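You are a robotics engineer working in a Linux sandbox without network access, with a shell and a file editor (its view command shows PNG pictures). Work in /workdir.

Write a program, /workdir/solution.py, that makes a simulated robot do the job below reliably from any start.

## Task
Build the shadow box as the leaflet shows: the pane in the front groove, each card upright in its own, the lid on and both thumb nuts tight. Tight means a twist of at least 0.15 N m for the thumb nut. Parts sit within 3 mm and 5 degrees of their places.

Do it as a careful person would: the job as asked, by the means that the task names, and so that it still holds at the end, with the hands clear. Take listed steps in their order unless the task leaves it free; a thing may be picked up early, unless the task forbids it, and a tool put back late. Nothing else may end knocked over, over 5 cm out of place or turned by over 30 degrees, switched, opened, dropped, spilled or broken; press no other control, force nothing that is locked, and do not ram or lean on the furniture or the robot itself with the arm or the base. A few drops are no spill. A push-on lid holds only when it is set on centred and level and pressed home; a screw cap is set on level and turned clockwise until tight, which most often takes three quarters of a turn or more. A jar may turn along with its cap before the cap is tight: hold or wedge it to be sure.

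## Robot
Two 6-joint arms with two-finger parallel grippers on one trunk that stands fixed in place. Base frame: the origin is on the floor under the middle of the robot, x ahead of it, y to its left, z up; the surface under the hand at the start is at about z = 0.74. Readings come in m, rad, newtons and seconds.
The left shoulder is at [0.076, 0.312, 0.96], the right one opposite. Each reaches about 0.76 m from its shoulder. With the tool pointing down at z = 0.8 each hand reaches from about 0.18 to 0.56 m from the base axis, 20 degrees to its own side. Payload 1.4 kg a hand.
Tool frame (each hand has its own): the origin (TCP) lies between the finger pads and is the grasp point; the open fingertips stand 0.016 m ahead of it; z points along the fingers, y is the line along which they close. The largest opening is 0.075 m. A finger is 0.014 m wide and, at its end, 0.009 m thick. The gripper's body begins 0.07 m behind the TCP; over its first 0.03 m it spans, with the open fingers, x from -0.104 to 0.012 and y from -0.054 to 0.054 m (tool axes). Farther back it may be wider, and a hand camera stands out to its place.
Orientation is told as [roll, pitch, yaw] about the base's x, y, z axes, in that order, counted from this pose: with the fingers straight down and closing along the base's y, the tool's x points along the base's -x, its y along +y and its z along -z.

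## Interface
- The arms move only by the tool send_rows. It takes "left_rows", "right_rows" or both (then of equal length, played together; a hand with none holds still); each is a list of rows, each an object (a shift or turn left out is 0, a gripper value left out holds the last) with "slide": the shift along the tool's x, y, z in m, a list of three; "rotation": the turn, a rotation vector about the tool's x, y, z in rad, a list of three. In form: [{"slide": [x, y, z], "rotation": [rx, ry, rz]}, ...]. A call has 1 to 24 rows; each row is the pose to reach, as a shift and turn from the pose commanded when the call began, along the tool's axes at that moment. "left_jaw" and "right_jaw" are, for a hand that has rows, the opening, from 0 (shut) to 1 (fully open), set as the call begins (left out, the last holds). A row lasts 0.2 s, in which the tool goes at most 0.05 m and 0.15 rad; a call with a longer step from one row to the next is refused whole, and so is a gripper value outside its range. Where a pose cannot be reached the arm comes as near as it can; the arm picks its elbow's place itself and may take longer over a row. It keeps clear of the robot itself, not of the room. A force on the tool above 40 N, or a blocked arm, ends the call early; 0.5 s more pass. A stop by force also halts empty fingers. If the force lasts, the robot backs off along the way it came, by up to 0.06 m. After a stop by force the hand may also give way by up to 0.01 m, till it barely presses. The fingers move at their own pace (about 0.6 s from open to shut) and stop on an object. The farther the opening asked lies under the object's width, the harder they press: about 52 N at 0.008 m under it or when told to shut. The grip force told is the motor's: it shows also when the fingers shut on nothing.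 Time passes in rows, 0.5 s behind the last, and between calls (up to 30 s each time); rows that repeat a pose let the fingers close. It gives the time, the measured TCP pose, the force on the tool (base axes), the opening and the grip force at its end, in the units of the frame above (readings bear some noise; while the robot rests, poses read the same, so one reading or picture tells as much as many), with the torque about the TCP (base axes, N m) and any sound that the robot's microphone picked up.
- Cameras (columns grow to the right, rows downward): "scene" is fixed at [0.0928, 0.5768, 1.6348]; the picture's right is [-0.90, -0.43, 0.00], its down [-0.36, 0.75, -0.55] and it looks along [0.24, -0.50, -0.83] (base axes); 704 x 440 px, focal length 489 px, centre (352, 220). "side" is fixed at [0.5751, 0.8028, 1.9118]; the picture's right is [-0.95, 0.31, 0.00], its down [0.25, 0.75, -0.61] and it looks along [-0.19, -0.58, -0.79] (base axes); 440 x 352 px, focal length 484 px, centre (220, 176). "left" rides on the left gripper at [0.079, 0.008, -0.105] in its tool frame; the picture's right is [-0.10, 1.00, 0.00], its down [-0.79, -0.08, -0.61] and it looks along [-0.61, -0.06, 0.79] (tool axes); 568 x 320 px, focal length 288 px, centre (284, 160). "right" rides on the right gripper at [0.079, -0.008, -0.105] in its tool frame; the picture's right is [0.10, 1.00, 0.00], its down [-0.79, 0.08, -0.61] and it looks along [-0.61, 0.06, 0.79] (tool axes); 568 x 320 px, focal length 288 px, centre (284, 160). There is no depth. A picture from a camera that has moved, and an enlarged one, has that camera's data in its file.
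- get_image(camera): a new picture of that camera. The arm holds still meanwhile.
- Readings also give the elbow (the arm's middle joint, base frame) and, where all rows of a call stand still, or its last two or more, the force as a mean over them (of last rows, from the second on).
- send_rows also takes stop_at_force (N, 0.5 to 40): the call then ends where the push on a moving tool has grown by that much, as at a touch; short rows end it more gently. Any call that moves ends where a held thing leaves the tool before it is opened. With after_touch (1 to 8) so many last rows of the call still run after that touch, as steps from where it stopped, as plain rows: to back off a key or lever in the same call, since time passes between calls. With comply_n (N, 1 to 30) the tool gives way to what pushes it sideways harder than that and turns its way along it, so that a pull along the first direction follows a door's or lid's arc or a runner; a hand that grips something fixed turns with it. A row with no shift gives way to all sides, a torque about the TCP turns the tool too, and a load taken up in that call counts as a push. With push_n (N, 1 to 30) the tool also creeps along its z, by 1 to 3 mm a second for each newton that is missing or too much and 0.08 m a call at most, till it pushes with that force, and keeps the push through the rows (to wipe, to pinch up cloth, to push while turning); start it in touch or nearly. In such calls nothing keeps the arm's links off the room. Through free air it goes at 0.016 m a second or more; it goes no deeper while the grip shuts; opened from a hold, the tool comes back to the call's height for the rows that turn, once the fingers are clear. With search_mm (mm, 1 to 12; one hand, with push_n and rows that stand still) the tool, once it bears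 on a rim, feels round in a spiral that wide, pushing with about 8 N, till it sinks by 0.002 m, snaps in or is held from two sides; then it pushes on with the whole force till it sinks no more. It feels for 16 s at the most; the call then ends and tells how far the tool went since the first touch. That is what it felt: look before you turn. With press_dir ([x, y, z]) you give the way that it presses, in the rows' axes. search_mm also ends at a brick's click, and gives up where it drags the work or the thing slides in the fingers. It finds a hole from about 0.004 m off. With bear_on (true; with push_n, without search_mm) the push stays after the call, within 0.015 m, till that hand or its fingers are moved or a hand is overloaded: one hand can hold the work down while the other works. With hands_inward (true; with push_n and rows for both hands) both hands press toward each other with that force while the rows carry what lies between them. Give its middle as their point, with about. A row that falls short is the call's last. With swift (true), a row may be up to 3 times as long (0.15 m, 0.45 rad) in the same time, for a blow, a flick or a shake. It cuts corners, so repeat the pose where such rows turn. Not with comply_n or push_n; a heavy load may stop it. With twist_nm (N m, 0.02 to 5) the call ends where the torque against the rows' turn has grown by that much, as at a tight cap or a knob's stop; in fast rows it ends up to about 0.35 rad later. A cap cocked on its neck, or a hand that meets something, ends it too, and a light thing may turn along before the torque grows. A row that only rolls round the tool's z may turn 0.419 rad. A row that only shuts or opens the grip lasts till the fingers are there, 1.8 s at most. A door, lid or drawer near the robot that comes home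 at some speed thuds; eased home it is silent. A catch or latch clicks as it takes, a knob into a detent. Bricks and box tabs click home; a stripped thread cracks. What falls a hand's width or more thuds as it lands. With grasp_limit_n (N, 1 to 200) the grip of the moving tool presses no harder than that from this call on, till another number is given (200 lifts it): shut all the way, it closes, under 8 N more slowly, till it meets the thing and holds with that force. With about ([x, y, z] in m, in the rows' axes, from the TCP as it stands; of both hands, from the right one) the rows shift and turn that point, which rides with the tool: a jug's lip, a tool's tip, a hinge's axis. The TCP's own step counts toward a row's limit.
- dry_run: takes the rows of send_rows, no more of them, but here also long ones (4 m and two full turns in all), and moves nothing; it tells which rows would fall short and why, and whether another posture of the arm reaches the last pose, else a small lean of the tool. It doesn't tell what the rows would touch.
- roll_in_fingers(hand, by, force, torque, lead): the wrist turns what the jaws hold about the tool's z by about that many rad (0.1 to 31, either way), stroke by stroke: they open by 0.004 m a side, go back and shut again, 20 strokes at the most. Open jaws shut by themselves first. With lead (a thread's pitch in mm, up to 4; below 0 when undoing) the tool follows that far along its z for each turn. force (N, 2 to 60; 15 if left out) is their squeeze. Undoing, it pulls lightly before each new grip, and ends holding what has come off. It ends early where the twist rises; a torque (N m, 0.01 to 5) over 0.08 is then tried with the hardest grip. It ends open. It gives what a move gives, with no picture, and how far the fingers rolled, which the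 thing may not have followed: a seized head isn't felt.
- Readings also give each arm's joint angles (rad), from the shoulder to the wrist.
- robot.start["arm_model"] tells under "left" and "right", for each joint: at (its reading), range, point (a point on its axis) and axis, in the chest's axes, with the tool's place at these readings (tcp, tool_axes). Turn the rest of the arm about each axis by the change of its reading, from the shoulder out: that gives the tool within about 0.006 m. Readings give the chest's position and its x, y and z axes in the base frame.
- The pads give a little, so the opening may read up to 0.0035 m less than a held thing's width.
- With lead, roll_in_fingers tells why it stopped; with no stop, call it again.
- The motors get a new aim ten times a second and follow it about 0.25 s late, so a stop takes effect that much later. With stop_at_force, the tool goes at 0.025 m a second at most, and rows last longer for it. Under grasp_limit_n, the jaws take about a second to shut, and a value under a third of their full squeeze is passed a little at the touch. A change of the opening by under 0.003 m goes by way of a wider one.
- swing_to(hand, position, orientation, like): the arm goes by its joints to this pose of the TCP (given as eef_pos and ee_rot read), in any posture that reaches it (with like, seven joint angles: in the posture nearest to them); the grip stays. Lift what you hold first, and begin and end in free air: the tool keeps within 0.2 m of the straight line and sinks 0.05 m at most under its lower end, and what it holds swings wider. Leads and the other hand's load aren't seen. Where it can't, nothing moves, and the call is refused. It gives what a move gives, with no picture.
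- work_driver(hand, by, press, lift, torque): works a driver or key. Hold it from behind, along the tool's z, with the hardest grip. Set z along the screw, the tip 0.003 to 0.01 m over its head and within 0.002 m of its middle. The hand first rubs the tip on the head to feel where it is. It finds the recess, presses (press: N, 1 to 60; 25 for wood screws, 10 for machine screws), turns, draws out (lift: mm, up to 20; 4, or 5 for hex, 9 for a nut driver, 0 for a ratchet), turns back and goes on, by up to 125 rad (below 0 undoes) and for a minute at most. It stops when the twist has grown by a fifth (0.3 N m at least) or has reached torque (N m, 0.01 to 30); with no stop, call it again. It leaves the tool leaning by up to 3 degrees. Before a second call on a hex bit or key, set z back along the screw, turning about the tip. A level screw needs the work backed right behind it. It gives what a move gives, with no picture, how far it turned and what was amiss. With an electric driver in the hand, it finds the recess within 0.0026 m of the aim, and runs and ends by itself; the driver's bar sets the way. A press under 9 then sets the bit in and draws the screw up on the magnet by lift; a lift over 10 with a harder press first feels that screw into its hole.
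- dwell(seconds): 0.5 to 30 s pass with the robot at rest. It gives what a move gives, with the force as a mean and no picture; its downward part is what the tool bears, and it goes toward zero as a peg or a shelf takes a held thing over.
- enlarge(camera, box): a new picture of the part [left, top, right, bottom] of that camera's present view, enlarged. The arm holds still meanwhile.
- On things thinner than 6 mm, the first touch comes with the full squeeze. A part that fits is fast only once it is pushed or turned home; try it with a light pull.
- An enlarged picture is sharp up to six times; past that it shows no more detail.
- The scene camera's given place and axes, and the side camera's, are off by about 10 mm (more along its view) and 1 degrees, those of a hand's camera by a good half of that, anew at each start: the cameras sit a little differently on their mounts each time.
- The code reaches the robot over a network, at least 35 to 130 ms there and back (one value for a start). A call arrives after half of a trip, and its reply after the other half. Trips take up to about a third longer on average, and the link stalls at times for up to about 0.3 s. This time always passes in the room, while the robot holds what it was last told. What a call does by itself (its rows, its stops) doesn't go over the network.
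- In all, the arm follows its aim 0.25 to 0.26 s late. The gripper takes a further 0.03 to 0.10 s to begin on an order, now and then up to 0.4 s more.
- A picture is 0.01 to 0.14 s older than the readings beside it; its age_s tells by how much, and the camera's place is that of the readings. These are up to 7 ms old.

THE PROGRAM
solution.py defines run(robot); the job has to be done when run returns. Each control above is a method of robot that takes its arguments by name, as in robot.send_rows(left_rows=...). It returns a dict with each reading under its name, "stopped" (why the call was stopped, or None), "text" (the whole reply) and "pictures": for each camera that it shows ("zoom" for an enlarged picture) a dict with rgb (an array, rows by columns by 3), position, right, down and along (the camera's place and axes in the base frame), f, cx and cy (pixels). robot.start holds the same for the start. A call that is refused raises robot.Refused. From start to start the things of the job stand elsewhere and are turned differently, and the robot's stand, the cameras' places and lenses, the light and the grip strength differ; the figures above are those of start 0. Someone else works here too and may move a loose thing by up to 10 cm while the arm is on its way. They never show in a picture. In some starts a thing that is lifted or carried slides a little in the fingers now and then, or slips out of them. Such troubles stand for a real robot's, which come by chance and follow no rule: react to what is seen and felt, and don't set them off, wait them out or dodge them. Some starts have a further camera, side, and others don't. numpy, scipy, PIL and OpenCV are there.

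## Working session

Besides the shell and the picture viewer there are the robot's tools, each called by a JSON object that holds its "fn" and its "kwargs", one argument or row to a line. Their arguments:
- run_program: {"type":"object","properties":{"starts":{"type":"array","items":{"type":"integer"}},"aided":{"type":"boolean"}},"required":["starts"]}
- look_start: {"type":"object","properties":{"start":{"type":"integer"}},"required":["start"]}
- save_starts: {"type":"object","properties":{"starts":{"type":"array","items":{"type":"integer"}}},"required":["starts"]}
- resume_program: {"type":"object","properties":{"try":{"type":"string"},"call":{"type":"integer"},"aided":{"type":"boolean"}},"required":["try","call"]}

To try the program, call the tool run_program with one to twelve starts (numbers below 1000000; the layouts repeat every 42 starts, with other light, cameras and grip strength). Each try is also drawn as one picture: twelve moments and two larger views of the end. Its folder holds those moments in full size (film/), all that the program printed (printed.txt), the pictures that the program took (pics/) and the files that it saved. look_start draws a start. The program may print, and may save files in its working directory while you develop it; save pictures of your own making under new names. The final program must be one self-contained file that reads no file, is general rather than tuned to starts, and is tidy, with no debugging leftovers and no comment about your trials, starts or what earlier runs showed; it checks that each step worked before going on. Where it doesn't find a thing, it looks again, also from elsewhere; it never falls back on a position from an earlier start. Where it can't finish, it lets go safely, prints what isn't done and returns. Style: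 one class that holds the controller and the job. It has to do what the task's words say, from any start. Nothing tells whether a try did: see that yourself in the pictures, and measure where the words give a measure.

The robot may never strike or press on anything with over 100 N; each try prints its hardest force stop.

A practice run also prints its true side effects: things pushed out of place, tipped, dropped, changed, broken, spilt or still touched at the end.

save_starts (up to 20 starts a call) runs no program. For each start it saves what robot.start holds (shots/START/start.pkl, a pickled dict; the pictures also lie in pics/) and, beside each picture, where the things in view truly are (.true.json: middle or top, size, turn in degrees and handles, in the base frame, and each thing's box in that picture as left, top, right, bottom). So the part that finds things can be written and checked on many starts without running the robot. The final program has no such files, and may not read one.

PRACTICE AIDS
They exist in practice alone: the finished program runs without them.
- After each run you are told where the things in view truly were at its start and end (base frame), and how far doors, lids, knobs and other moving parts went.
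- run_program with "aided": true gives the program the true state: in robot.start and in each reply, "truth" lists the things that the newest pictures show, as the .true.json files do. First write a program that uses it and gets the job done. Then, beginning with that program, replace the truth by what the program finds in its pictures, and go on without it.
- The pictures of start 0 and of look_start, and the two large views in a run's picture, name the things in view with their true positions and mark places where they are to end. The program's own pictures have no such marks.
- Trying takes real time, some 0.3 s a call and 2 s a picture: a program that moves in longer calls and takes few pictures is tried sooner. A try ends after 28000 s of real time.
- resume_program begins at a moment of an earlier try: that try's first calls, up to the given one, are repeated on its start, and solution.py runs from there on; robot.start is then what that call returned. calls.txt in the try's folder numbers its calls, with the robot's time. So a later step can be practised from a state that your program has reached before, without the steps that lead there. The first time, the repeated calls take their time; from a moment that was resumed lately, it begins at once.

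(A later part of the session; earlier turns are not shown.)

```bash
cd /workdir; cat src/j_job.py | head -330
```

```text
    # ------------------------------------------------------------ taking and placing

    def approach(self, hand, name, grip):
        tool = self.pose(name) @ grip
        self.make_way(hand, [self.raised(hand, tool, 0.13), tool])
        return self.travel(hand, self.raised(hand, tool, HOVER), KINDS[name].opening)

    def grasp(self, hand, name, grip):
        """Looks at the thing from just above it, and grips it. False if the hand does not hold it then."""
        kind, stand, expected = KINDS[name], self.things[name].on or name, self.pose(name)
        if not self.approach(hand, name, grip):
            return False
        if not self.locate(stand, [self.look(hand)]):
            self.hunt(stand)
            if not (close(expected, self.pose(name)) and self.approach(hand, name, grip)):
                return False
        if not close(expected, self.pose(name)):
            return False
        goal = self.pose(name) @ grip
        if (self.settle(hand, shift(z=0.024) @ goal, 4 * MM, stop_at_force=20)
                and self.slide(hand, goal, stop_at_force=12) and self.settle(hand, goal, 2 * MM)):
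            if self.pinch(hand, name):
                off = step_between(self.tool(hand), goal) * [1, 0, 1, 0, 1, 0]
                self.put(name, self.tool(hand) @ step_pose(off) @ inverse(grip), hand)
                self.taken[hand] = SimpleNamespace(pose=self.pose(name), offset=self.things[name].offset)
                return True
            self.set_jaws(hand, kind.opening)
        self.awkward[hand, name] += [0.08 * (gap(grip, other)[1] < 0.1) for other in kind.grips]
        self.rise(hand, HOVER)
        return False

    def pinch(self, hand, name):
        """Shuts the jaws. True if their opening then suits the thing."""
        self.set_jaws(hand, 0)
        least, most = KINDS[name].widths
        return least < self.opening(hand) < most

    def release(self, hand, name, pose, on=None):
        """Lets go of the thing, which then lies at this pose, and lifts the hand off."""
        self.put(name, pose, on)
        self.set_jaws(hand, 16 * MM if name in SHEETS else KINDS[name].opening)
        self.rise(hand, 0.06)

    def shove(self, name, plan):
        """Moves a thing over the table to where the plan wants it."""
        hand, grip, target = plan
        self.make_way(hand, [self.pose(name) @ grip, target @ grip])
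        if not self.grasp(hand, name, grip):
            return
        lift = shift(z=26 * MM * (name not in HOLDERS))
        self.slide(hand, lift @ self.tool(hand), 0.006)
        self.slide(hand, lift @ target @ grip, 0.008)
        self.settle(hand, lift @ target @ grip, 3 * MM)
        self.slide(hand, inverse(lift) @ self.tool(hand), 0.006)
        self.release(hand, name, level(self.pose(name)))
        if not self.locate(name, [self.look(hand)]):
            self.hunt(name)

    def arrange(self, part):
        """Brings the far sheets, the box and the part that is due within easy reach."""
        planners = {**dict.fromkeys(HOLDERS, self.plan_holder), 'box': self.plan_box, part: self.plan_part}
        for _ in range(4):
            plans = 0
            for name, planner in planners.items():
                plan = planner(name)
                if plan:
                    self.shove(name, plan)
                    plans += 1
            if not plans:
                return

    def best_seat(self, hand, name, seats):
        """The one of the seats that the hand reaches best as it holds the thing; at a nut it has to stand upright too."""
        grips = [inverse(self.things[name].offset)]
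        if name in NUTS:
            grips.append(turn(z=yaw_of(grips[0] @ DOWN)) @ ON_NUT)
        rooms = [self.reach(hand, self.pose('box') @ seats @ move @ grip)[1] for move in KINDS[name].moves for grip in grips]
        return seats[np.min(rooms, axis=0).argmax()]

    def watch(self, hand, name, seat, anew=False):
        """Sends the other hand to where its camera shows the box and the thing (anew: not where it is)."""
        other, tool = OTHER[hand], self.tool(hand)
        self.watched = self.mismatch = None
        marks = [apply(self.pose(part), sparse(self.things[part].shape.points, 16)) for part in (name, 'box')]
        lowest = joints_for(hand, self.over(name, seat, 0) if self.family(hand) else tool)[0]
        options = self.viewpoints(other, np.mean(marks, axis=(0, 1)), self.keep_out(hand, lowest[None]), 0.025)
        eyes = (options.tools @ self.mount[other])[:, :3, 3]
        seen = (in_sight(eyes, marks[0], blocks_of(self.arm(hand))) * self.framed(other, options.tools, marks[0])
                + in_sight(eyes, marks[1], blocks_of(arm_parts(hand, lowest, 0.02)) + self.room[1:2])
                * self.framed(other, options.tools, marks[1]))
        plain = in_sight(marks[0].mean(0) + 0.6 * options.sight, marks[0], self.fixtures()[-1:])
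        facing = np.minimum(abs(options.sight @ tool[:3, :2]), (0, 0.6) if name in SHEETS else (0.55, 0.35)).sum(1)
        way = joint_way(options.joints, self.joints(other))
        merits = (1.5 * seen + facing + 0.75 * plain * (name in ('snow', 'pane')) - 2 * abs(options.distance - 0.33)
                  - 0.3 * (way + options.odd) - anew * (way < 0.1))
        while np.isfinite(merits).any():
            best = merits.argmax()
            if self.route(other, options.joints[best], WIDEST)[1] and self.travel(other, options.tools[best], WIDEST):
                break
            merits[joint_way(options.joints, options.joints[best]) < 0.12] = -np.inf
        self.play(other, [self.aim[other]])

    def watched_box(self, view):
        """The box as the watching hand sees it, or as it saw it before more of it got hidden; None if it does not."""
        found, before = self.refind('box', [view]), self.watched
        if before and before.count > 1.4 * found.count and found.share > 0.2 and gap(before.pose, found.pose)[0] < 8 * MM:
            return before
        return found if trusted(found) else None

    def observe(self, hand, name):
        """Measures the box for this hand. Gives the views that show it, this hand's first, set to agree on it."""
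        far, near = self.look(OTHER[hand], self.corners('box', name)), self.look(hand)
        self.watched = self.watched_box(far)
        guess, sigma = self.watched.pose if self.watched else self.pose('box'), BETWEEN_HANDS
        if self.watched and self.mismatch is not None:
            guess, sigma = self.mismatch @ guess, BETWEEN_HANDS / 3
        near.box = self.find('box', [near], [guess], sigma)
        seen = trusted(near.box)
        if not seen:
            near.box = fit([], [], guess, sigma)
        self.put('box', near.box.pose)
        if not self.watched:
            return [near] * seen
        mismatch = near.box.pose @ inverse(self.watched.pose)
        if seen:
            self.mismatch = mismatch
        far.pose, far.box = mismatch @ far.pose, SimpleNamespace(pose=near.box.pose, firm=self.watched.firm)
        return [near, far]

    def gauge(self, hand, views):
        """The tool pose that the held thing seems to have in the views, however it has slid in the fingers."""
        tool, name = self.tool(hand), self.family(hand)[0]
        as_taken = tool @ self.taken[hand].offset @ inverse(self.things[name].offset)
        held = self.find(hand, views, [tool, as_taken][:1 + (gap(tool, as_taken)[0] > 3 * MM)], IN_FINGERS)
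        if held.share < 0.4:
            x, z, angle = grid((-0.018, -0.006, 0.006, 0.018), (-0.005, 0.005, 0.015), np.arange(-24, 25, 8) * DEG).T
            held = clearly_better(held, self.find(hand, views, tool @ shift(x, 0, z) @ turn(y=angle), IN_FINGERS, 6))
        if name in NUTS:
            starts = tool @ shift(*np.outer(self.mount[hand][:3, 3], (-0.04, 0, 0.04)))
            held = best_of([held, *(fit(views, self.parts(hand), start, IN_FINGERS, (3, 3, 2), tool) for start in starts)])
        return held

    def align(self, hand, name):
        """Measures the box, and how the hand holds the thing. False if either is not seen."""
        views = self.observe(hand, name)
        held = views and self.gauge(hand, views)
        if not held or not trusted(held):
            return False
        box, tool = self.pose('box'), held.pose
        if len(views) == 2:
            near, far = views
            box, tool = reconcile((near.box, fit([near], self.parts(hand), tool, IN_FINGERS, (3, 2))),
                                  (far.box, fit([far], self.parts(hand), tool, BETWEEN_HANDS, (6, 4, 3, 2))))
        self.put('box', box)
        self.put(name, tool @ self.things[name].offset, hand)
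        return True

    def misfit(self, name, seat):
        """How far the thing's lower corners are off its seat: sideways at most, and above it at least and at most."""
        shape = self.things[name].shape
        corners = grid(*zip(shape.low[:2], shape.high[:2]), (0,)) * (name not in NUTS)
        off = apply(inverse(self.pose('box') @ seat) @ self.pose(name), corners) - corners
        return SimpleNamespace(aside=np.hypot(off[:, 0], off[:, 1]).max(), low=off[:, 2].min(), high=off[:, 2].max())

    def inspect(self, hand, name, seat, heights):
        """Measures how a thing that was let go sits in the box, given the heights (mm) at which it may be."""
        views = self.observe(hand, name)
        if views:
            fits = [self.find(name, views, [self.pose('box') @ seat @ shift(z=height * MM)], ON_SEAT) for height in heights]
            found = max(fits, key=lambda one: one.share + 0.06 * (one is fits[0]))
            if trusted(found):
                self.put(name, found.pose, 'box')
                return self.misfit(name, seat)
        return None

    def seated(self, hand, name, seat, heights):
        """Whether the thing is seen to sit on its seat; the other hand looks from elsewhere before it says no."""
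        for anew in (False, True):
            if anew:
                self.watch(hand, name, seat, anew)
            off = self.inspect(hand, name, seat, heights)
            self.put(name, self.pose('box') @ seat, 'box')
            if off and off.aside < 3 * MM and off.high < 2.5 * MM:
                return True
        return False

    def over(self, name, seat, height):
        """The tool pose that holds the thing so many mm above its seat."""
        return self.pose('box') @ seat @ shift(z=height * MM) @ inverse(self.things[name].offset)

    def fetch(self, name):
        """Picks the thing up. Gives the hand and the seats that are open to it."""
        for _ in range(6):
            self.arrange(name)
            hand, grip, seats = self.choose(name)
            if self.grasp(hand, name, grip):
                self.rise(hand, 0.13)
                return hand, seats
        raise Stuck(f'the {name} could not be picked up')

    def centre(self, hand, name, seat, height, leeway):
        """Brings the held thing to that height (mm) straight above its seat. False if that cannot be seen to be so."""
        for attempt in range(7):
            box = self.pose('box')
            if not self.align(hand, name) or not close(box, self.pose('box')):
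                return False
            off = self.misfit(name, seat)
            if off.aside < (leeway + 0.15 * attempt) * MM and off.high < (height + 4) * MM:
                return True
            self.slide(hand, self.over(name, seat, height), 0.006, stop_at_force=12)
            self.settle(hand, self.over(name, seat, height), MM)
        return False

    def lower(self, hand, name, seat, height):
        return self.slide(hand, self.over(name, seat, height), 0.005, stop_at_force=12)

    def set_down(self, name, lowering):
        """Fetches the thing and tries to lower it into place, backing off and looking anew after each miss."""
        hand, seats = self.fetch(name)
        clear = KINDS[name].moves[-1][2, 3]
        for attempt in range(6):
            seat = self.best_seat(hand, name, seats)
            hover = self.raised(hand, self.over(name, seat, clear / MM), 0.012)
            self.make_way(hand, [hover])
            if not self.travel(hand, hover, step=0.025):
                continue
            self.watch(hand, name, seat, attempt % 2 == 1)
            if lowering(hand, name, seat):
                return hand, seat
            self.rise(hand, max(clear - self.misfit(name, seat).low, 0.005), step=0.008)
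            if not self.locate('box', [self.look(OTHER[hand])]):
                self.hunt('box')
        raise Stuck(f'the {name} does not go into its place')

    # ------------------------------------------------------------ the steps of the leaflet

    def lower_sheet(self, hand, name, seat):
        if not self.centre(hand, name, seat, 105, 2.0):
            return False
        for height in (88, 55):
            if not (self.lower(hand, name, seat, height) and self.align(hand, name)):
                return False
            off = self.misfit(name, seat)
            if off.aside > 4.5 * MM or off.low > (height + 8) * MM:
                return False
        heights = np.arange(55, 5, -1)
        height = heights[self.above_box(self.over(name, seat, heights)) > 2 * MM].min(initial=55)
        with suppress(Slipped):
            self.lower(hand, name, seat, height)
        return not self.family(hand) or self.misfit(name, seat).low < (height + 10) * MM

    def above_box(self, tools):
        """How far the shut fingers are from the box and its studs at these tool poses."""
        blocks = blocks_of((SHAPES[part], self.pose('box')) for part in ('box', 'studs'))
        return clearance(moved_balls(tools, finger_balls(3 * MM, 4 * MM)), blocks)

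    def press_home(self, hand, name):
        """Presses on a sheet's top with the shut fingers. True if it is felt to be down in its groove."""
        kind, pose = KINDS[name], self.pose(name)
        tool = pose @ kind.grips[np.argmax(self.ease(hand, pose, LIFT, kind.grips) - 4 * kind.awkward)]
        self.make_way(hand, [tool])
        for _ in range(2):
            self.travel(hand, self.raised(hand, tool, HOVER), 0)
            self.slide(hand, shift(z=(SHEET_DEPTH - 3) * MM) @ tool, 0.005, stop_at_force=10)
            height = self.above_box(self.tool(hand))
            self.rise(hand, HOVER)
            if height < 1.5 * MM:
                return True
        return False

    def insert(self, name):
        """Slides a sheet down its groove."""
        hand, seat = self.set_down(name, self.lower_sheet)
        self.release(hand, name, self.pose('box') @ seat, 'box')
        if not (self.seated(hand, name, seat, (0, 6, 12, 18)) or self.press_home(hand, name)):
            raise Stuck(f'the {name} does not sit in its groove')
        self.put(name, self.pose(name), 'box', SEATED[name])

    def lower_lid(self, hand, name, seat):
        if not self.centre(hand, name, seat, 21, 1.2):
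            return False
        self.lower(hand, name, seat, 0)
        held = self.gauge(hand, [self.look(hand)])
        if trusted(held):
            self.put(name, held.pose @ self.things[name].offset, hand)
        return trusted(held) and self.misfit(name, seat).high < 11 * MM

    def put_lid_on(self, name):
        hand, seat = self.set_down(name, self.lower_lid)
        self.lower(hand, name, seat, -1)
        self.release(hand, name, self.pose('box') @ seat, 'box')
        if not self.seated(hand, name, seat, (0, 6)):
            raise Stuck('the lid does not lie on the box')

    def lower_nut(self, hand, name, seat):
        """Sets the nut on the stud, feeling for its tip if need be."""
        if not self.centre(hand, name, seat, 13, 1.2):
            return False
        self.lower(hand, name, seat, THREAD_START - 3)
        for feel in (False, True):
            if feel:
                self.feel_down(hand)
            if not self.align(hand, name):
                return False
            off = self.misfit(name, seat)
            if off.aside < 2 * MM and off.low < (THREAD_START + 1.5 + 3 * feel) * MM:
                return True
        return False

    def plan_stroke(self, hand, seat):
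        """The seat, turned to the middle of the angles through which the hand can turn the nut, and half their range."""
        angles = self.angle_on(hand, seat) + np.arange(-60, 61) * 0.05
        joints, room = self.reach(hand, self.round_stud(seat, angles))
        merits = np.minimum(room / 0.1, self.space(hand, NUT_JAWS, self.family('box'))(joints) / 0.02)
        best = 50 + merits[50:71].argmax()
        blocked = np.flatnonzero(merits < min(1, merits[best] - 0.2))
        low, high = blocked[blocked < best].max(initial=0) + 1, blocked[blocked > best].min(initial=120) - 1
        return seat @ turn(z=angles[(low + high) // 2]), min(high - low, 50) * 0.025

    def round_stud(self, seat, angles):
        return self.pose('box') @ seat @ turn(z=angles) @ ON_NUT

    def angle_on(self, hand, seat):
        return yaw_of(inverse(self.pose('box') @ seat) @ self.tool(hand) @ DOWN)

    def roll(self, hand, seat, end, **options):
        """Turns the hand about the stud to that angle. Gives the angle turned, and whether it was stopped."""
        start = self.angle_on(hand, seat)
        path = joints_for(hand, self.round_stud(seat, np.linspace(start, end, 60)))[0]
```

```bash
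cd /workdir; sed -n 330,430p src/j_job.py; cat src/f_space.py src/d_zgrips.py
```

```text
        path = joints_for(hand, self.round_stud(seat, np.linspace(start, end, 60)))[0]
        stopped = not self.play(hand, self.paced(hand, path, 0.025), **options)
        return start - self.angle_on(hand, seat), stopped

    def regrip(self, hand, name, seat, angle):
        """Lets go of the nut on its stud, turns the hand back to that angle and grips the nut again."""
        for _ in range(3):
            self.set_jaws(hand, NUT_JAWS)
            self.roll(hand, seat, angle)
            self.locate('box', [self.look(hand)])
            self.settle(hand, self.round_stud(seat, angle), 2 * MM)
            if self.pinch(hand, name):
                return
        raise Slipped(hand, name)

    def tighten(self, hand, seat, start):
        """Turns the gripped nut slowly, bearing down so that the box stays put. True if the twist is reached."""
        path = joints_for(hand, self.round_stud(seat, start - np.r_[np.zeros(6), np.arange(1, 19) * 0.03]))[0]
        self.play(hand, path - path[0] + self.aim[hand], push_n=15, twist_nm=0.42)
        return 'torque' in (self.now['stopped'] or '')

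    def screw_on(self, name):
        """Sets a nut on its stud and turns it down stroke by stroke till it is tight."""
        hand, seat = self.set_down(name, self.lower_nut)
        seat = seat @ turn(z=self.angle_on(hand, seat))
        self.park(OTHER[hand], self.keep_out(hand, joints_for(hand, self.round_stud(seat, np.linspace(-1.5, 1.5, 5)))[0]))
        stud = self.pose('box') @ seat
        self.slide(hand, stud @ shift(z=-2 * MM) @ turn(z=-0.6) @ inverse(stud) @ self.tool(hand))
        total, stopped = 0.6, False
        while total < 9 * 2 * np.pi:
            height = max(THREAD_START * MM - total / (2 * np.pi) * PITCH, 0)
            self.put(name, self.pose('box') @ seat @ shift(z=height), 'box')
            seat, half = self.plan_stroke(hand, seat)
            self.regrip(hand, name, seat, half)
            if stopped and self.tighten(hand, seat, half):
                break
            turned, stopped = self.roll(hand, seat, -half, twist_nm=0.2)
            total += max(turned, 0.5)
        else:
            raise Stuck(f'the {name} does not get tight')
        self.release(hand, name, self.pose('box') @ seat, 'box')
        self.watch(hand, name, seat)
        if not self.seated(hand, name, seat, (0, 5)):
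            raise Stuck(f'the {name} is stuck above the lid')

    def recover(self, hand, name):
        """Finds a thing that has slipped out of the hand: a sheet back in its slot, anything else on the table."""
        self.release(hand, name, level(self.pose(name)))
        if name not in SHEETS:
            return self.hunt(name)
        holder = next(holder for holder, sheets in HOLDERS.items() if name in sheets)
        self.put(name, self.pose(holder) @ IN_SLOTS[HOLDERS[holder].index(name)], holder)
        views = self.look_closely(name)
        if not (views and self.locate(holder, views) and trusted(self.find(name, views, [self.pose(name)], ON_SEAT))):
            raise Stuck(f'the {name} has fallen')

    def carry_out(self, name):
        """Does one step of the leaflet, anew if something slips out of a hand."""
        step = self.insert if name in SHEETS else self.screw_on if name in NUTS else self.put_lid_on
        for _ in range(4):
            try:
                return step(name)
            except Slipped as slip:
                self.recover(slip.hand, slip.name)
        raise Stuck(f'the {name} keeps slipping')

    def put_back(self, hand):
        """Sets down what the hand holds where it was taken from."""
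        name = self.family(hand)[0]
        place = self.taken[hand].pose @ inverse(self.things[name].offset)
        hover = self.raised(hand, place, 0.035)
        self.rise(hand, 0.1)
        self.make_way(hand, [hover])
        if self.travel(hand, hover):
            self.settle(hand, hover)
            if not self.slide(hand, place, 0.005, stop_at_force=8):
                self.feel_down(hand)
        else:
            self.slide(hand, shift(z=place[2, 3] - self.tool(hand)[2, 3]) @ self.tool(hand), 0.005, stop_at_force=8)
        self.release(hand, name, self.pose(name))

    def build(self):
        troubles = (Stuck, self.robot.Refused)
        try:
            self.survey()
            for name in STEPS[len(self.done):]:
                self.carry_out(name)
                self.done.append(name)
        except troubles as trouble:
            print(f'Stopped: {trouble}. Not done: {", ".join(STEPS[len(self.done):])}.')
        for hand in SIDE:
            with suppress(*troubles):
                if self.family(hand):
                    self.put_back(hand)
                self.park(hand)


# ---------------------------------------------------------------- free space

def slab(xs, ys, zs):
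    return SAME, *np.array([xs, ys, zs]).T


def blocks_of(things):
    return [(pose, low, high) for shape, pose in things for low, high in shape.bounds]


def padded(blocks):
    return [(pose, low - 0.015, high + 0.015) for pose, low, high in blocks]


def moved_balls(pose, balls):
    centres = apply(pose, balls[:, :3])
    return np.concatenate([centres, np.broadcast_to(balls[:, 3:], centres.shape[:-1] + (1,))], -1)


def clearance(balls, blocks):
    """For each set of balls, the least distance to the blocks (below zero: inside one); 0.1 m at most."""
    least, balls = np.full(balls.shape[:-2], 0.1), np.float32(balls)
    for pose, low, high in blocks:
        local = (balls[..., :3] - np.float32(apply(pose, (low + high) / 2))) @ np.float32(pose[:3, :3])
        x, y, z = np.moveaxis(abs(local) - np.float32(high - low) / 2, -1, 0)
        outside = np.sqrt(np.maximum(x, 0) ** 2 + np.maximum(y, 0) ** 2 + np.maximum(z, 0) ** 2)
        inside = np.minimum(np.maximum(np.maximum(x, y), z), 0)
        least = np.minimum(least, (outside + inside - balls[..., 3]).min(-1, initial=0.1))
    return least


def in_sight(eyes, marks, blocks):
    """For each eye, the share of the marks that the blocks do not hide from it."""
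    lines = marks[:, None] + (eyes[:, None, None] - marks[:, None]) * np.linspace(0.03, 0.8, 20)[:, None]
    return (clearance(np.concatenate([lines, 0 * lines[..., :1]], -1), blocks) > 0).mean(1)


def arm_balls(hand, joints, opening, load=()):
    links = link_poses(hand, joints)
    sets = [(links[link], shape.balls) for link, shape in ARM] + [(links[2], finger_balls(opening))]
    sets += [(links[2] @ offset, shape.balls) for shape, offset in load]
    return np.concatenate([moved_balls(*pair) for pair in sets], -2)


JOINT_LEVERS = np.array([0.45, 0.5, 0.4, 0.27, 0.2, 0.14])
PARKS = grid((-0.5, -0.25, 0, 0.25), (-0.45, -0.25), (0.9, 1.3, 1.6, 1.9), (1.0, 1.4), (np.pi / 2,), (0,))
DETOURS = grid((0,), (0, -0.12, -0.26, -0.5), (-0.2, 0, 0.25), (-0.25, 0, 0.2), (0,), (0,))


def joint_line(start, goal, step):
    return np.linspace(start, goal, 2 + int(joint_way(start, goal) / step))


def joint_way(a, b):
    return np.linalg.norm((a - b) * JOINT_LEVERS, axis=-1)


def find_route(start, goal, space, wanted):
    """Corners of a short way through joint space that keeps its distance; space gives that distance."""
    vias = np.vstack([end + DETOURS for end in (start, goal, (start + goal) / 2)])
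    vias = vias[((vias > JOINT_LOW + 0.05) & (vias < JOINT_HIGH - 0.05)).all(1)]
    nodes = np.vstack([start, goal, vias[space(vias) > 0.4 * wanted]])
    cost = joint_way(nodes[:, None], nodes) + 0.03
    tried = set()
    while True:
        before, corners = dijkstra(cost, indices=0, return_predecessors=True)[1], [1]
        while corners[0]:
            corners.insert(0, before[corners[0]])
        fresh = [leg for leg in zip(corners, corners[1:]) if leg not in tried]
        if not fresh:
            return nodes[corners]
        for leg in fresh:
            room = space(joint_line(*nodes[list(leg)], 0.012))
            cost[leg] += 0.03 * np.sum(np.maximum(1 - room / wanted, 0) ** 2 + 30 * (room < 0))
            tried.add(leg)


# ---------------------------------------------------------------- grips and seats

WIDEST, FINGERTIP = 75 * MM, 16 * MM


def pinches(walls, top, depth, spots, tilts):
    """Tool poses that pinch the top of walls which run along their x, each with how awkward it is."""
    wall, spot, flip, tilt = grid(range(len(walls)), np.array(spots) * MM, (0, np.pi), np.array(tilts) * DEG).T
    tips = walls[wall.astype(int)] @ shift(spot, 0, (top - depth) * MM) @ turn(z=flip) @ DOWN @ turn(y=tilt)
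    return tips @ shift(z=-FINGERTIP), 20 * spot ** 2 + 0.09 * (tilt / abs(tilt).max()) ** 2


def clear_of(shape, grips, opening):
    """Those of the grips whose open fingers do not meet the shape."""
    free = depth_in(shape, apply(grips[0], finger_balls(opening * MM, 5 * MM)[:, :3])).max(1) < -3 * MM
    return grips[0][free], grips[1][free]


def make_kind(grips, widths, opening, seats=None, moves=None):
    """How a kind of thing is gripped, what the jaws then read, its seats in the box and its moves there."""
    return SimpleNamespace(grips=grips[0], awkward=grips[1], widths=np.array(widths) * MM, opening=opening * MM,
                           seats=seats, moves=moves)


SHEET_DEPTH, SHEET_DROP, SHEET_HOVER = 14.0, 17.0, 122.0
THREAD_START, PITCH, NUT_JAWS = 6.0, 1 * MM, 40 * MM
TILTS, NUT_TILTS = (-42, -30, -20, -10, 0, 12), (0, 10, 17, 23, -13)
BOX_BOUNDS = SHAPES['box'].low, SHAPES['box'].high + [0, 0, (STUD_TOP - BOX_TOP) * MM]
BOX_WALLS = np.array([shift(y=53 * MM), *(FACINGS @ shift(77 * MM) @ turn(z=np.pi / 2))])
ROLLS = turn(z=np.arange(0, 360, 20) * DEG)
ON_NUT = shift(z=6.5 * MM + FINGERTIP) @ DOWN
ON_STUDS = shift(np.array([[-STUD_X], [STUD_X]]) * MM, 0, (BOX_TOP + LID_THICK) * MM)
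KINDS = {name: make_kind(pinches(SAME[None], SHEET_HIGH, SHEET_DEPTH, (-50, -25, 0, 25, 50), TILTS), (0.9, 4.5), 28,
                         shift(0, groove * MM, BOX_FLOOR * MM) @ FACINGS, shift(z=np.array([SHEET_DROP, SHEET_HOVER]) * MM))
         for name, groove in zip(SHEETS, GROOVES)}
KINDS.update({name: make_kind(pinches(ROLLS[:len(ROLLS) // 2], NUT_HIGH, 10.5, (0,), NUT_TILTS), (21, 28), 44,
                              (ON_STUDS @ ROLLS).reshape(-1, 4, 4), np.array([*turn(z=np.array([-0.6, 0.6])), shift(z=0.03)]))
              for name in NUTS})
KINDS.update({name: make_kind(pinches(IN_SLOTS[:3], SHEET_HIGH, 20, (-30, 0, 30), TILTS), (0.9, 4.5), 28) for name in HOLDERS})
KINDS.update(box=make_kind(clear_of(SHAPES['box'], pinches(BOX_WALLS, BOX_TOP, 25, (-35, 0, 35), TILTS), 50), (3, 27), 50),
             lid=make_kind(pinches(turn(z=np.pi / 2)[None], LID_TOP, 16, (0,), TILTS), (12, 18), 44,
                           shift(z=BOX_TOP * MM) @ FACINGS, shift(z=np.array([0, 0.035]))))
```

```bash
cd /workdir; cat src/g_motion.py; cat tmp/x2.py
```

```text
# ---------------------------------------------------------------- the controller and the job

EASY, AMPLE = 0.12, 0.25
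HOVER = 0.055
LIFT = shift(z=np.array([0, 0.032]))
UPRIGHT = np.array([30 * MM, 30 * MM, 3 * MM, 0.8 * DEG, 0.8 * DEG, 10 * DEG])
BETWEEN_HANDS = np.array([3 * MM] * 3 + [1 * DEG] * 3)
IN_FINGERS = np.array([6 * MM, 0.4 * MM, 6 * MM, 0.7 * DEG, 6 * DEG, 0.7 * DEG])
ON_SEAT = np.array([1.5 * MM, 1.5 * MM, 8 * MM, 1.5 * DEG, 3 * DEG, 1 * DEG])
ANY_WAY = np.array([20 * MM] * 3 + [5 * DEG] * 3)
# Where a hand looks over the table from: ahead, to its own side (m), its lean backward and its turn inward (degrees).
OVERVIEWS = ((0.2, 0.2, 7, 0), (0.36, 0.2, -3, 0), (0.28, 0.3, 0, 70), (0.3, 0.12, 0, -60), (0.2, 0.1, 3, 0))


class Stuck(Exception):
    """A step that cannot be done as things stand."""


class Slipped(Stuck):
    """A thing has left the fingers."""

    def __init__(self, hand, name):
        super().__init__(f'the {name} slipped out of the {hand} hand')
        self.hand, self.name = hand, name


class ShadowBoxBuilder:
    def __init__(self, robot):
        self.robot = robot
        self.now = robot.start
        self.offsets = {hand: np.zeros(6) for hand in SIDE}
        self.aim = {hand: self.joints(hand) for hand in SIDE}
        self.sag = {hand: np.zeros(6) for hand in SIDE}
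        self.gains = {name: white_balance(picture) for name, picture in robot.start['pictures'].items()}
        self.mount = {hand: inverse(self.tool(hand)) @ camera_pose(robot.start['pictures'][hand]) for hand in SIDE}
        self.awkward = {(hand, name): kind.awkward.copy() for hand in SIDE for name, kind in KINDS.items()}
        self.things, self.homes, self.taken, self.done = {}, {}, {}, []
        self.table_edge = self.watched = self.mismatch = None
        self.room = [slab((-1, 2), (-2, 2), (0, TABLE)), slab((-0.2, 0.16), (-0.43, 0.43), (0, 0.865)),
                     slab((-0.2, 0.0), (-0.06, 0.06), (0, 2))]
        self.unseen = [slab((0, 2), (-2, 2), (0, 0.89)), slab((0.61, 2), (-2, 2), (0, 1.03)),
                       slab((-1, 2), (-2, -0.44), (0, 2))]

    # ------------------------------------------------------------ where things are

    def put(self, name, pose, on=None, shape=None):
        """Notes a thing's pose, and the thing or hand that it rides on."""
        shape = shape or (self.things[name].shape if name in self.things else SHAPES[name])
        self.things[name] = SimpleNamespace(shape=shape, on=on, offset=step_pose(step_between(self.pose(on), pose)))

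    def pose(self, name):
        if name is None:
            return SAME
        if name in SIDE:
            return self.tool(name)
        return self.pose(self.things[name].on) @ self.things[name].offset

    def family(self, name):
        """A thing and all that rides on it."""
        riders = [rider for other, thing in self.things.items() if thing.on == name for rider in self.family(other)]
        return riders if name in SIDE else [name] + riders

    def free_hands(self):
        return [hand for hand in SIDE if not self.family(hand)]

    def parts(self, name):
        back = inverse(self.pose(name))
        return [(self.things[part].shape, back @ self.pose(part)) for part in self.family(name)]

    def placed(self, without=()):
        return [(thing.shape, self.pose(name)) for name, thing in self.things.items() if name not in without]

    def fixtures(self):
        """Blocks round the table, the trunk, the wall and the leaflet."""
        blocks = self.room + self.unseen
        if 'leaflet' in self.things:
            board = self.pose('leaflet') @ turn(x=-20 * DEG)
            blocks.append((board, np.array([-0.26, -0.01, 0]), np.array([0.26, 0.2, 0.29])))
        return blocks

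    def obstacles(self, without=()):
        """Blocks round the fixtures (the table comes first) and the things, but for those named."""
        return self.fixtures() + blocks_of(self.placed([*without, 'leaflet']))

    # ------------------------------------------------------------ moving

    def joints(self, hand):
        return np.delete(self.now[hand + '_joint angles'], 2) + self.offsets[hand]

    def tool(self, hand):
        return link_poses(hand, self.joints(hand))[2]

    def opening(self, hand):
        return max(self.now[hand + '_grip_width'], 0.0)

    def arm(self, hand):
        return arm_parts(hand, self.joints(hand), self.opening(hand))

    def reach(self, hand, tools):
        """Joint angles for tool poses, and the room that the motors have left there."""
        joints, room = joints_for(hand, tools)
        motors = joints - self.offsets[hand]
        return joints, np.minimum(room + 0.05, np.minimum(motors - JOINT_LOW, JOINT_HIGH - motors).min(-1))

    def space(self, hand, opening=None, without=(), also=()):
        """A function that tells the clearance of this arm and its load at given joint angles."""
        blocks = self.obstacles([*without, *self.family(hand)]) + list(also)
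        blocks += padded(blocks_of(self.arm(OTHER[hand])))
        opening, load = self.opening(hand) if opening is None else opening, self.parts(hand)
        return lambda joints: clearance(arm_balls(hand, joints, opening, load), blocks)

    def play(self, hand, path, opening=None, **options):
        """Commands the arm along motor angles, one row for each. False if it was stopped."""
        motors = within_range(path)
        if opening is not None:
            options[hand + '_jaw'] = float(np.clip(opening / WIDEST, 0, 1))
        for first in range(0, len(motors), 24):
            origin = link_poses(hand, self.aim[hand])[2]
            steps = [step_between(origin, pose) for pose in link_poses(hand, motors[first:first + 24])[2]]
            options[hand + '_rows'] = [{'slide': s[:3].tolist(), 'rotation': s[3:].tolist()} for s in steps]
            try:
                self.now = self.robot.send_rows(**options)
            except self.robot.Refused:
                return False
            self.aim[hand] = motors[first:first + 24][-1]
            stopped = self.now['stopped'] or 'out of reach' in self.now['text']
            if stopped or 'push_n' in options:
                self.relax(hand)
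            if self.family(hand) and ('left the tool' in self.now['text'] or self.opening(hand) < 0.7 * MM):
                name = self.family(hand)[0]
                self.put(name, self.pose(name))
                raise Slipped(hand, name)
            if stopped:
                return False
        lag = self.aim[hand] + self.offsets[hand] - self.joints(hand)
        self.sag[hand] += 0.35 * np.clip(lag - self.sag[hand], -0.04, 0.04)
        return True

    def relax(self, hand):
        """Makes the pose at which the arm has come to rest the commanded one; a stop does so by itself."""
        self.aim[hand] = self.joints(hand) - self.offsets[hand]
        if not self.now['stopped']:
            with suppress(self.robot.Refused):
                self.robot.swing_to(hand=hand, position=self.now[hand + '_eef_pos'],
                                    orientation=self.now[hand + '_ee_rot'], like=self.now[hand + '_joint angles'])

    def paced(self, hand, path, step):
        """Motor angles that take the soft arm along a dense path in joint space, in rows no longer than the step."""
        path = path - self.offsets[hand] + self.sag[hand]
        path = within_range(path + np.linspace(1, 0, len(path))[:, None] ** 2 * (self.aim[hand] - path[0]))
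        tools = link_poses(hand, path)[2]
        moves = inverse(tools[:-1]) @ tools[1:]
        lengths = np.maximum(np.linalg.norm(moves[:, :3, 3], axis=1) / step,
                             Rotation.from_matrix(moves[:, :3, :3]).magnitude() / min(0.125, 5 * step))
        way = np.r_[0, np.cumsum(lengths + 1e-9)]
        marks = np.linspace(0, way[-1], 1 + int(np.ceil(way[-1])))[1:]
        return np.array([np.interp(marks, way, column) for column in path.T]).T

    def slide(self, hand, goal, step=0.015, **options):
        """Moves the tool straight to the goal."""
        path = joints_for(hand, along(self.tool(hand), goal, np.linspace(0, 1, 30)))[0]
        return self.play(hand, self.paced(hand, path, step), **options)

    def settle(self, hand, goal, within=1.5 * MM, **options):
        """Corrects the aim till the soft arm rests at the goal."""
        for _ in range(4):
            distance, angle = gap(self.tool(hand), goal)
            if distance < within and angle < 7 * within:
                break
            if not self.slide(hand, goal, **options):
                return False
        return True

    def route(self, hand, joints, opening=None, wanted=0.03):
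        """A dense way through joint space to these angles, and whether it is free."""
        space = self.space(hand, max(opening or 0, self.opening(hand)))
        corners = find_route(self.joints(hand), joints, space, wanted)
        path = np.vstack([joint_line(a, b, 0.004) for a, b in zip(corners, corners[1:])])
        room = space(path)
        return path, room.min() > min(room[0], room[-1], 0.012) - 0.003

    def travel(self, hand, goal, opening=None, step=0.035):
        """Takes the arm through free space to the tool pose. Where it is stopped, it backs off and gives a wider berth."""
        joints, room = self.reach(hand, goal)
        for wanted in (0.03, 0.055, 0.08) if room > -0.05 else ():
            path = self.route(hand, joints, opening, wanted)[0]
            if self.play(hand, self.paced(hand, path, step), opening) or gap(self.tool(hand), goal)[0] < 0.02:
                return True
            back = path[joint_way(path, self.joints(hand)).argmin()::-1][:15]
            if len(back) < 4 or not self.play(hand, self.paced(hand, back, 0.015)):
                self.rise(hand, 0.03)
        return False

    def raised(self, hand, tool, height):
        """The tool pose lifted as far toward that height as the arm reaches; at full stretch it leans toward the shoulder."""
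        inward = shoulder(hand)[:2, 3] - tool[:2, 3]
        slant, up = grid((0, 0.08, 0.16), np.linspace(0, height, 25)).T
        goals = shift(*np.outer(inward / np.linalg.norm(inward), slant * up), up) @ tool
        room = self.reach(hand, goals)[1]
        return goals[np.argmax(np.where(room >= min(0.08, room[0]), up - 0.1 * slant, -1))]

    def rise(self, hand, height, **options):
        return self.slide(hand, self.raised(hand, self.tool(hand), height), **options)

    def feel_down(self, hand):
        """Bears down on a rim and feels round till what is held sinks in."""
        self.play(hand, [self.aim[hand]] * 6, push_n=8, search_mm=4, press_dir=(-self.tool(hand)[2, :3]).tolist())

    def set_jaws(self, hand, opening, **options):
        self.play(hand, [self.aim[hand]] * 3, opening, **options)

    def keep_out(self, hand, postures):
        """Blocks round the arm and its load at these joint angles."""
        parts = [part for joints in postures for part in arm_parts(hand, joints, 0.04)]
        parts += [(shape, tool @ offset) for tool in link_poses(hand, postures)[2] for shape, offset in self.parts(hand)]
        return padded([(pose, shape.low, shape.high) for shape, pose in parts])

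    def park(self, hand, keep_out=()):
        """Draws the arm back to its own side, as clear of these blocks as can be."""
        postures = PARKS + self.offsets[hand]
        free = np.minimum(self.space(hand, WIDEST, also=keep_out)(postures), 0.05)
        room = np.minimum(self.reach(hand, link_poses(hand, postures)[2])[1], 0.1)
        best = np.argmax(free + 0.3 * room - 0.02 * joint_way(postures, self.joints(hand)))
        self.travel(hand, link_poses(hand, postures[best])[2], None if self.family(hand) else WIDEST)

    def make_way(self, hand, tools):
        """Parks the other arm if it is near the way that this one has to take through these tool poses."""
        other, stops = OTHER[hand], np.vstack([self.joints(hand), joints_for(hand, np.array(tools))[0]])
        keep_out = self.keep_out(hand, np.vstack([joint_line(a, b, 0.07)[1:] for a, b in zip(stops, stops[1:])]))
        if clearance(arm_balls(other, self.joints(other), WIDEST), keep_out) < 0.025:
            self.park(other, keep_out)
def main(b):
    hand = 'right'; rng = np.random.default_rng(0); out = []
    b.unseen = []
    spot = standing(0.30, -0.27, 0, 1.0) @ DOWN
    b.travel(hand, spot, 0.044); b.settle(hand, spot); b.travel('left', standing(0.3, 0.4, 0, 1.05) @ DOWN)
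    origin = link_poses(hand, b.aim[hand])[2]
    while len(out) < 900:
        x, y, z, yaw, tilt = rng.uniform((0.17, -0.38, 0.756, -2.2, -0.3), (0.26, -0.1, 0.93, 2.2, 0.45))
        tool = standing(x, y, yaw, z) @ DOWN @ turn(y=tilt)
        joints, room = joints_for(hand, tool)
        if np.minimum(joints - JOINT_LOW, JOINT_HIGH - joints).min() < 0.03: continue
        c = clearance(arm_balls(hand, joints, 0.044), b.room[1:2])
        if not (-0.025 < min(c, room / 10 - 0.005) < 0.03): continue
        steps = [step_between(origin, p) for p in (shift(0.1) @ tool, tool)]
        r = TAP.r.dry_run(right_rows=[{'slide': s[:3].tolist(), 'rotation': s[3:].tolist()} for s in steps])
        out.append((tool, r['text']))
    pickle.dump(out, open('dry.pkl', 'wb'))
    print('\n'.join(t[:300] for _, t in out[:5]))
```

```bash
cd /workdir; cat src/h_sight.py
```

```text
    # ------------------------------------------------------------ seeing

    def lens(self, hand):
        """The hand's camera in the tool's frame."""
        return make_lens(self.robot.start['pictures'][hand], self.mount[hand])

    def framed(self, hand, tools, marks):
        """For each pose of the open hand, the share of the marks that its camera shows past the fingers."""
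        lens, points = self.lens(hand), apply(inverse(tools), marks).reshape(-1, 3)
        shown = in_frame(lens, project(lens, points))
        for shape, pose in [(ARM[2][1], SAME), *fingers(WIDEST)]:
            shown &= ~hidden_by(shape, pose, lens.pose[:3, 3], points)
        return shown.reshape(len(tools), -1).mean(1)

    def look(self, hand, around=None):
        """A view from the hand's camera, enlarged to just show the points, if any are given."""
        lens, scale = self.lens(hand), 1.0
        pose, size = self.tool(hand) @ lens.pose, lens.size
        if around is not None:
            pixels = np.clip(project(lens, apply(inverse(self.tool(hand)), around)), 0, size)
            scale = max(((np.ptp(pixels, axis=0) + 24) / size).max(), 0.2)
        if scale > 0.85:
            reply = self.robot.get_image(camera=hand)
        else:
            corner = np.clip((pixels.min(0) + pixels.max(0) - size * scale) / 2, 0, size * (1 - scale))
            reply = self.robot.enlarge(camera=hand, box=np.r_[corner, corner + size * scale].tolist())
        view = make_view(*reply['pictures'].values(), pose, self.gains[hand])
        view.hand, view.motors, view.opening = hand, self.joints(hand) - self.offsets[hand], self.opening(hand)
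        view.arms = [self.arm(hand)[2]] + self.arm(hand)[-2:] + self.arm(OTHER[hand])
        view.blockers = view.arms
        return view

    def corners(self, *names):
        return np.vstack([apply(self.pose(name), np.vstack(self.things[name].shape.solids)) for name in names])

    def find(self, name, views, guesses, sigma=UPRIGHT, tries=3, parts=None):
        """The best fit of a thing and its riders to the views, begun at the likeliest of the guesses."""
        parts = parts or self.parts(name)
        parts = [part for part in parts if part[0].opaque] or parts
        for view in views:
            view.blockers = view.arms + [(TRUNK, SAME)] + self.placed(self.family(name))
        starts = likely_poses(views, parts, guesses, tries) if len(guesses) > tries and parts[0][0].opaque else guesses
        if not len(starts):
            return fit([], parts, guesses[0], sigma)
        pixel = np.median([np.linalg.norm(starts[0][:3, 3] - view.pose[:3, 3]) / view.f for view in views])
        first = np.clip((20 if sigma is ANY_WAY else 8) * MM / pixel, 6, 24)
        reaches = (*np.geomspace(first, 4, 3 + (first > 12)).round(), 3, 2)
        return best_of(fit(views, parts, start, sigma, reaches, level(start) if sigma is UPRIGHT else start)
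                       for start in starts)

    def viewpoints(self, hand, target, also=(), wanted=0.04):
        """Free and reachable poses from which the hand's camera sees the point just past the fingers."""
        low, high = (0, 12 * DEG, 0.24, -90 * DEG, -22 * DEG), (360 * DEG, 68 * DEG, 0.54, 90 * DEG, 22 * DEG)
        bearing, slant, distance, roll, pan = np.random.default_rng(0).uniform(low, high, (40000, 5)).T
        sight = turn(z=bearing + np.pi / 2) @ turn(x=np.pi - slant)
        cameras = shift(*target) @ sight @ shift(z=-distance) @ turn(z=roll) @ turn(x=-14 * DEG, y=pan)
        tools = cameras @ inverse(self.mount[hand])
        joints, room = self.reach(hand, tools)
        good = np.flatnonzero((room > 0.1) & (tools[:, 2, 2] < -0.4) & (joints[:, 1] > -1.0))
        free = self.space(hand, WIDEST, also=also)(joints[good])
        good = good[free >= min(wanted, np.sort(free)[-30:].min(initial=wanted).clip(0.02))][:1200]
        odd = np.square(pan / (22 * DEG)) + 3 * np.maximum(tools[:, 2, 2] + 0.7, 0) + np.maximum(abs(joints[:, 0] - 0.3) - 1, 0)
        return SimpleNamespace(tools=tools[good], joints=joints[good], sight=sight[good, :3, 2],
                               distance=distance[good], odd=odd[good])

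    def look_from(self, hand, tool, around=None):
        self.travel(hand, tool, None if self.family(hand) else WIDEST)
        self.play(hand, [self.aim[hand]])
        return self.look(hand, around)

    def look_round(self, hand, target, count, farthest=0.46):
        """So many views of a point, from postures of the arm that differ as much as can be."""
        self.park(OTHER[hand])
        options = self.viewpoints(hand, target)
        plain = np.argsort(options.odd + 10 * np.maximum(options.distance - farthest, 0))[:250]
        features = np.c_[options.joints * [1, 1, 1, 1, 1.5, 0.6], options.sight][plain]
        chosen = sorted(plain[spread_out(features, count + 1)[1:]], key=lambda k: options.joints[k, 5])
        return [self.look_from(hand, options.tools[index]) for index in chosen]

    def look_closely(self, name):
        """A view, if there is one to be had, of the thing's last place by the nearest free hand, past all else."""
        hand = min(self.free_hands(), key=lambda free: gap(self.tool(free), self.pose(name))[0])
        marks = apply(self.pose(name), sparse(self.things[name].shape.points, 12))
        options = self.viewpoints(hand, marks.mean(0))
        seen = in_sight((options.tools @ self.mount[hand])[:, :3, 3], marks, self.obstacles(self.family(name))[1:])
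        costs = options.odd + 3 * options.distance + joint_way(options.joints, self.joints(hand)) - 3 * seen
        return [self.look_from(hand, tool) for tool in options.tools[np.argsort(costs)[:1]]]

    def overview(self, hand, place):
        x, y, lean, inward = place
        return self.look_from(hand, standing(x, -y * SIDE[hand], inward * DEG * SIDE[hand], 1.0) @ DOWN @ turn(y=lean * DEG))

    def table_poses(self, step=8 * MM, turns=np.arange(0, 360, 10) * DEG):
        return standing(*grid(np.arange(0.14, 0.66, step), np.arange(-0.54, 0.38, step), turns).T)

    def poses_near(self, pose, radius, step, turns):
        x, y, yaw = grid(*[np.arange(-radius, radius + step / 2, step)] * 2, turns).T
        return shift(x, y) @ pose @ turn(z=yaw)

    # ------------------------------------------------------------ calibration and survey

    def calibrate_mount(self, hand, views):
        """Finds how the camera sits on the hand from where it shows the open fingers."""
        own = [SimpleNamespace(**{**vars(view), 'pose': self.mount[hand], 'blockers': [(ARM[2][1], SAME)]})
               for view in views if view.hand == hand]
        parts = fingers(own[0].opening)
        start = likely_poses(own, parts, shift(*grid(*[np.arange(-15, 16, 2) * MM] * 3).T), 1)[0]
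        found = fit(own, parts, start, [10 * MM] * 3 + [0.15 * DEG] * 3, (14, 9, 6, 4, 4), SAME)
        if found.share < 0.3:
            raise Stuck(f'the {hand} camera does not show the fingers')
        self.mount[hand] = inverse(found.pose) @ self.mount[hand]

    def aim_views(self, views):
        """Gives views the camera poses that follow from the calibration."""
        for view in views:
            joints = view.motors + self.offsets[view.hand]
            view.pose = link_poses(view.hand, joints)[2] @ self.mount[view.hand]
            view.arms = view.arms[3:]
            own = arm_parts(view.hand, joints, view.opening)
            view.arms = [own[2]] + own[-2:] + view.arms

    def calibrate_joints(self, views, radius):
        """Finds each joint's offset, and the box, such that all views agree on where the box stands."""
        box, corners = self.pose('box'), grid((-0.089, 0.089), (-0.056, 0.056), (0, BOX_TOP * MM))
        guesses = self.poses_near(box, radius, radius / 8, np.arange(-8, 9, 4) * DEG)
        fits = [(view, best_of([self.find('box', [view], guesses, ANY_WAY, 2), self.find('box', [view], [box], ANY_WAY)]))
                for view in views]
        seen = [(view, project(view, apply(found.pose, corners))) for view, found in fits
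                if found.share > 0.42 and found.count > 60]
        prior = np.r_[np.tile([0.8, 0.6, 0.6, 1.6, 1.5, 2.5], 2) * DEG, np.tile([0.6 * MM] * 3 + [0.25 * DEG] * 3, 2)]

        def unpack(x):
            offsets, mounts = (x[:24] * prior).reshape(2, 2, 6)
            return (dict(zip(SIDE, offsets)), {hand: self.mount[hand] @ step_pose(m) for hand, m in zip(SIDE, mounts)},
                    box @ standing(x[24] * MM, x[25] * MM, x[26] * DEG, 0))

        def misses(x):
            offsets, mounts, pose = unpack(x)
            errors = []
            for view, pixels in seen:
                camera = link_poses(view.hand, view.motors + offsets[view.hand])[2] @ mounts[view.hand]
                errors.append(project(SimpleNamespace(pose=camera, f=view.f, centre=view.centre),
                                      apply(pose, corners)) - pixels)
            return np.reshape(errors, (-1, 16))

        x, weights = np.zeros(27), np.ones(len(seen))
        for scale in (8, 4, 2, 1.5):
            x = least_squares(lambda y: np.r_[(misses(y) * weights[:, None]).ravel(), y[:24], y[24:] / 50], x).x
            errors = np.sqrt(np.mean(misses(x) ** 2, axis=1))
            weights = 1 / (1 + (errors / scale) ** 2)
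        self.offsets, self.mount, box = unpack(x)
        self.put('box', box)
        self.aim_views(views)
        return [view for (view, _), error in zip(seen, errors) if error < 2]

    def find_box(self, views):
        """A first idea of where the box stands, before the arms are calibrated."""
        parts = [(SHAPES['box'], SAME), (SHAPES['studs'], SAME)]
        best = (0, None)
        for guess in likely_poses(views, parts[:1], self.table_poses(12 * MM, np.arange(0, 360, 15) * DEG), 6):
            near = self.poses_near(guess, 0.04, 8 * MM, np.arange(-10, 11, 5) * DEG)
            fits = [self.find('box', [view], near, ANY_WAY, 1, parts) for view in views]
            found = max(fits, key=lambda f: f.count * f.share ** 2)
            if found.share > 0.45:
                best = max(best, (sum(f.count * f.share ** 2 for f in fits), found.pose), key=lambda pair: pair[0])
        if best[1] is not None:
            self.put('box', level(best[1]))
            self.put('studs', self.pose('box'), 'box')

    def calibrate(self):
        """Looks at the box from many postures of each arm. Gives the views."""
        views = [self.overview(hand, OVERVIEWS[0]) for hand in SIDE]
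        for place in OVERVIEWS[1:]:
            views += [self.overview(hand, place) for hand in SIDE]
            for hand in SIDE:
                self.calibrate_mount(hand, views)
            self.aim_views(views)
            self.find_box(views)
            if 'box' in self.things:
                break
        else:
            raise Stuck('the box was not found')
        for _ in range(3):
            for hand in SIDE:
                views += self.look_round(hand, apply(self.pose('box'), [0, 0, 0.07]), 5)
            self.calibrate_joints(views, 0.048)
            either_way = [self.find('box', views, [pose], BETWEEN_HANDS) for pose in self.pose('box') @ FACINGS]
            self.put('box', level(best_of(either_way).pose))
            agreeing = [view.hand for view in self.calibrate_joints(views, 0.008)]
            if min(agreeing.count(hand) for hand in SIDE) >= 4:
                return views
        raise Stuck('the arms could not be calibrated on the box')

    def mat_edge(self, views, strips):
        """The index of the last of these rows of points that lies on the mat."""
        mat, seen = np.zeros(len(strips)), np.full(len(strips), 3.0)
        for view in views:
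            pixels = project(view, strips)
            sight = in_frame(view, pixels) * (1 - sample(covered(view, view.arms + self.placed()), pixels))
            mat += (likeness(MAT, sample(view.image, pixels)) * sight).sum(1)
            seen += sight.sum(1)
        return np.argmax(np.cumsum(mat / seen - 0.25))

    def find_room(self, views):
        """Finds the table's near edge, the wall beyond the mat's right edge, and the leaflet."""
        xs, ys = np.arange(0.28, 0.05, -0.01), np.arange(-0.38, -0.8, -0.01)
        across = grid(xs, np.arange(-0.35, 0.25, 0.02), (TABLE,)).reshape(len(xs), -1, 3)
        lengthwise = grid(np.arange(0.25, 0.56, 0.02), ys, (TABLE,)).reshape(-1, len(ys), 3).swapaxes(0, 1)
        self.table_edge = xs[self.mat_edge(views, across)]
        self.unseen = [slab((-1, 2), (-2, min(ys[self.mat_edge(views, lengthwise)] - 0.01, -0.435)), (0, 2))]
        guesses = grid(np.arange(0.54, 0.8, 0.008), np.arange(-0.35, 0.3, 0.015), np.arange(-105, -74, 3) * DEG)
        for view in views:
            view.blockers = view.arms + self.placed()
        leaflet = likely_poses(views, [(SHAPES['leaflet'], SAME)], standing(*guesses.T), 1)
        if leaflet:
            self.put('leaflet', leaflet[0])
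        else:
            self.unseen.append(slab((0.68, 2), (-2, 2), (0, 1.03)))

    def seek(self, name, views):
        """Seeks a thing on the table, clear of the others: round its last place if it had one, else everywhere."""
        step, new = (4 if name in NUTS else 8) * MM, name not in self.things
        if new:
            shape, sheets = SHAPES[name.split()[-1]], HOLDERS.get(name, ())
            parts = [(shape, SAME)] + [(SHAPES[sheet], slot) for sheet, slot in zip(sheets, IN_SLOTS)]
            guesses = self.table_poses(step, np.arange(0, TURNS.get(name, 360), 9) * DEG)
        else:
            parts, turns = self.parts(name), np.arange(-63, 64, 9) * (name not in NUTS)
            guesses = self.poses_near(level(self.pose(name)), 0.136, step, np.unique(turns) * DEG)
        taken, middle = blocks_of(self.placed(self.family(name))), np.array([[0, 0, 0.003, 0.013]])
        found = self.find(name, views, guesses[clearance(moved_balls(guesses, middle), taken) > 0], parts=parts)
        alone = best_of(self.find(name, [view], [found.pose], BETWEEN_HANDS, parts=parts) for view in views)
        if not trusted(alone) or colour_score(views, parts, found.pose[None])[0] < 0.2:
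            return False
        if new or gap(found.pose, self.pose(name))[0] > 0.025:
            self.homes[name] = level(found.pose)
        self.put(name, found.pose, shape=parts[0][0])
        for sheet, slot in zip(HOLDERS.get(name, ()) * new, IN_SLOTS):
            self.put(sheet, found.pose @ slot, name)
        return True

    def refind(self, name, views):
        """The best fit of a thing that stands on the table, near where it is thought to be."""
        found = self.find(name, views, [self.pose(name)])
        if found.share < 0.45:
            near = self.poses_near(self.pose(name), 40 * MM, 4 * MM, np.arange(-9, 10, 3) * DEG * (name not in NUTS))
            return clearly_better(found, self.find(name, views, near, tries=2))
        return found

    def locate(self, name, views):
        """Corrects the pose of a thing that stands on the table. False if the views do not show it."""
        found = self.refind(name, views)
        if trusted(found):
            self.put(name, found.pose)
        return trusted(found) or self.seek(name, views)

    def hunt(self, name):
        """Looks for a thing that is not seen at its place: closely, then from one overview after another."""
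        views, places = self.look_closely(name), list(OVERVIEWS)
        while not (views and self.seek(name, views)):
            if not places:
                raise Stuck(f'the {name} was not found again')
            place = places.pop(0)
            views += [self.overview(hand, place) for hand in self.free_hands()]

    def survey(self):
        """Calibrates the arms and finds everything."""
        views, missing = self.calibrate(), [*HOLDERS, 'lid', *NUTS]
        fresh = views[:4]
        for place in (*OVERVIEWS[2:], None):
            missing = [name for name in missing if not self.seek(name, views if name in NUTS else fresh)]
            if not missing:
                return self.find_room(views)
            if place:
                views += [self.overview(hand, place) for hand in SIDE]
                fresh += views[-2:]
        raise Stuck('not found: ' + ', '.join(missing))
```

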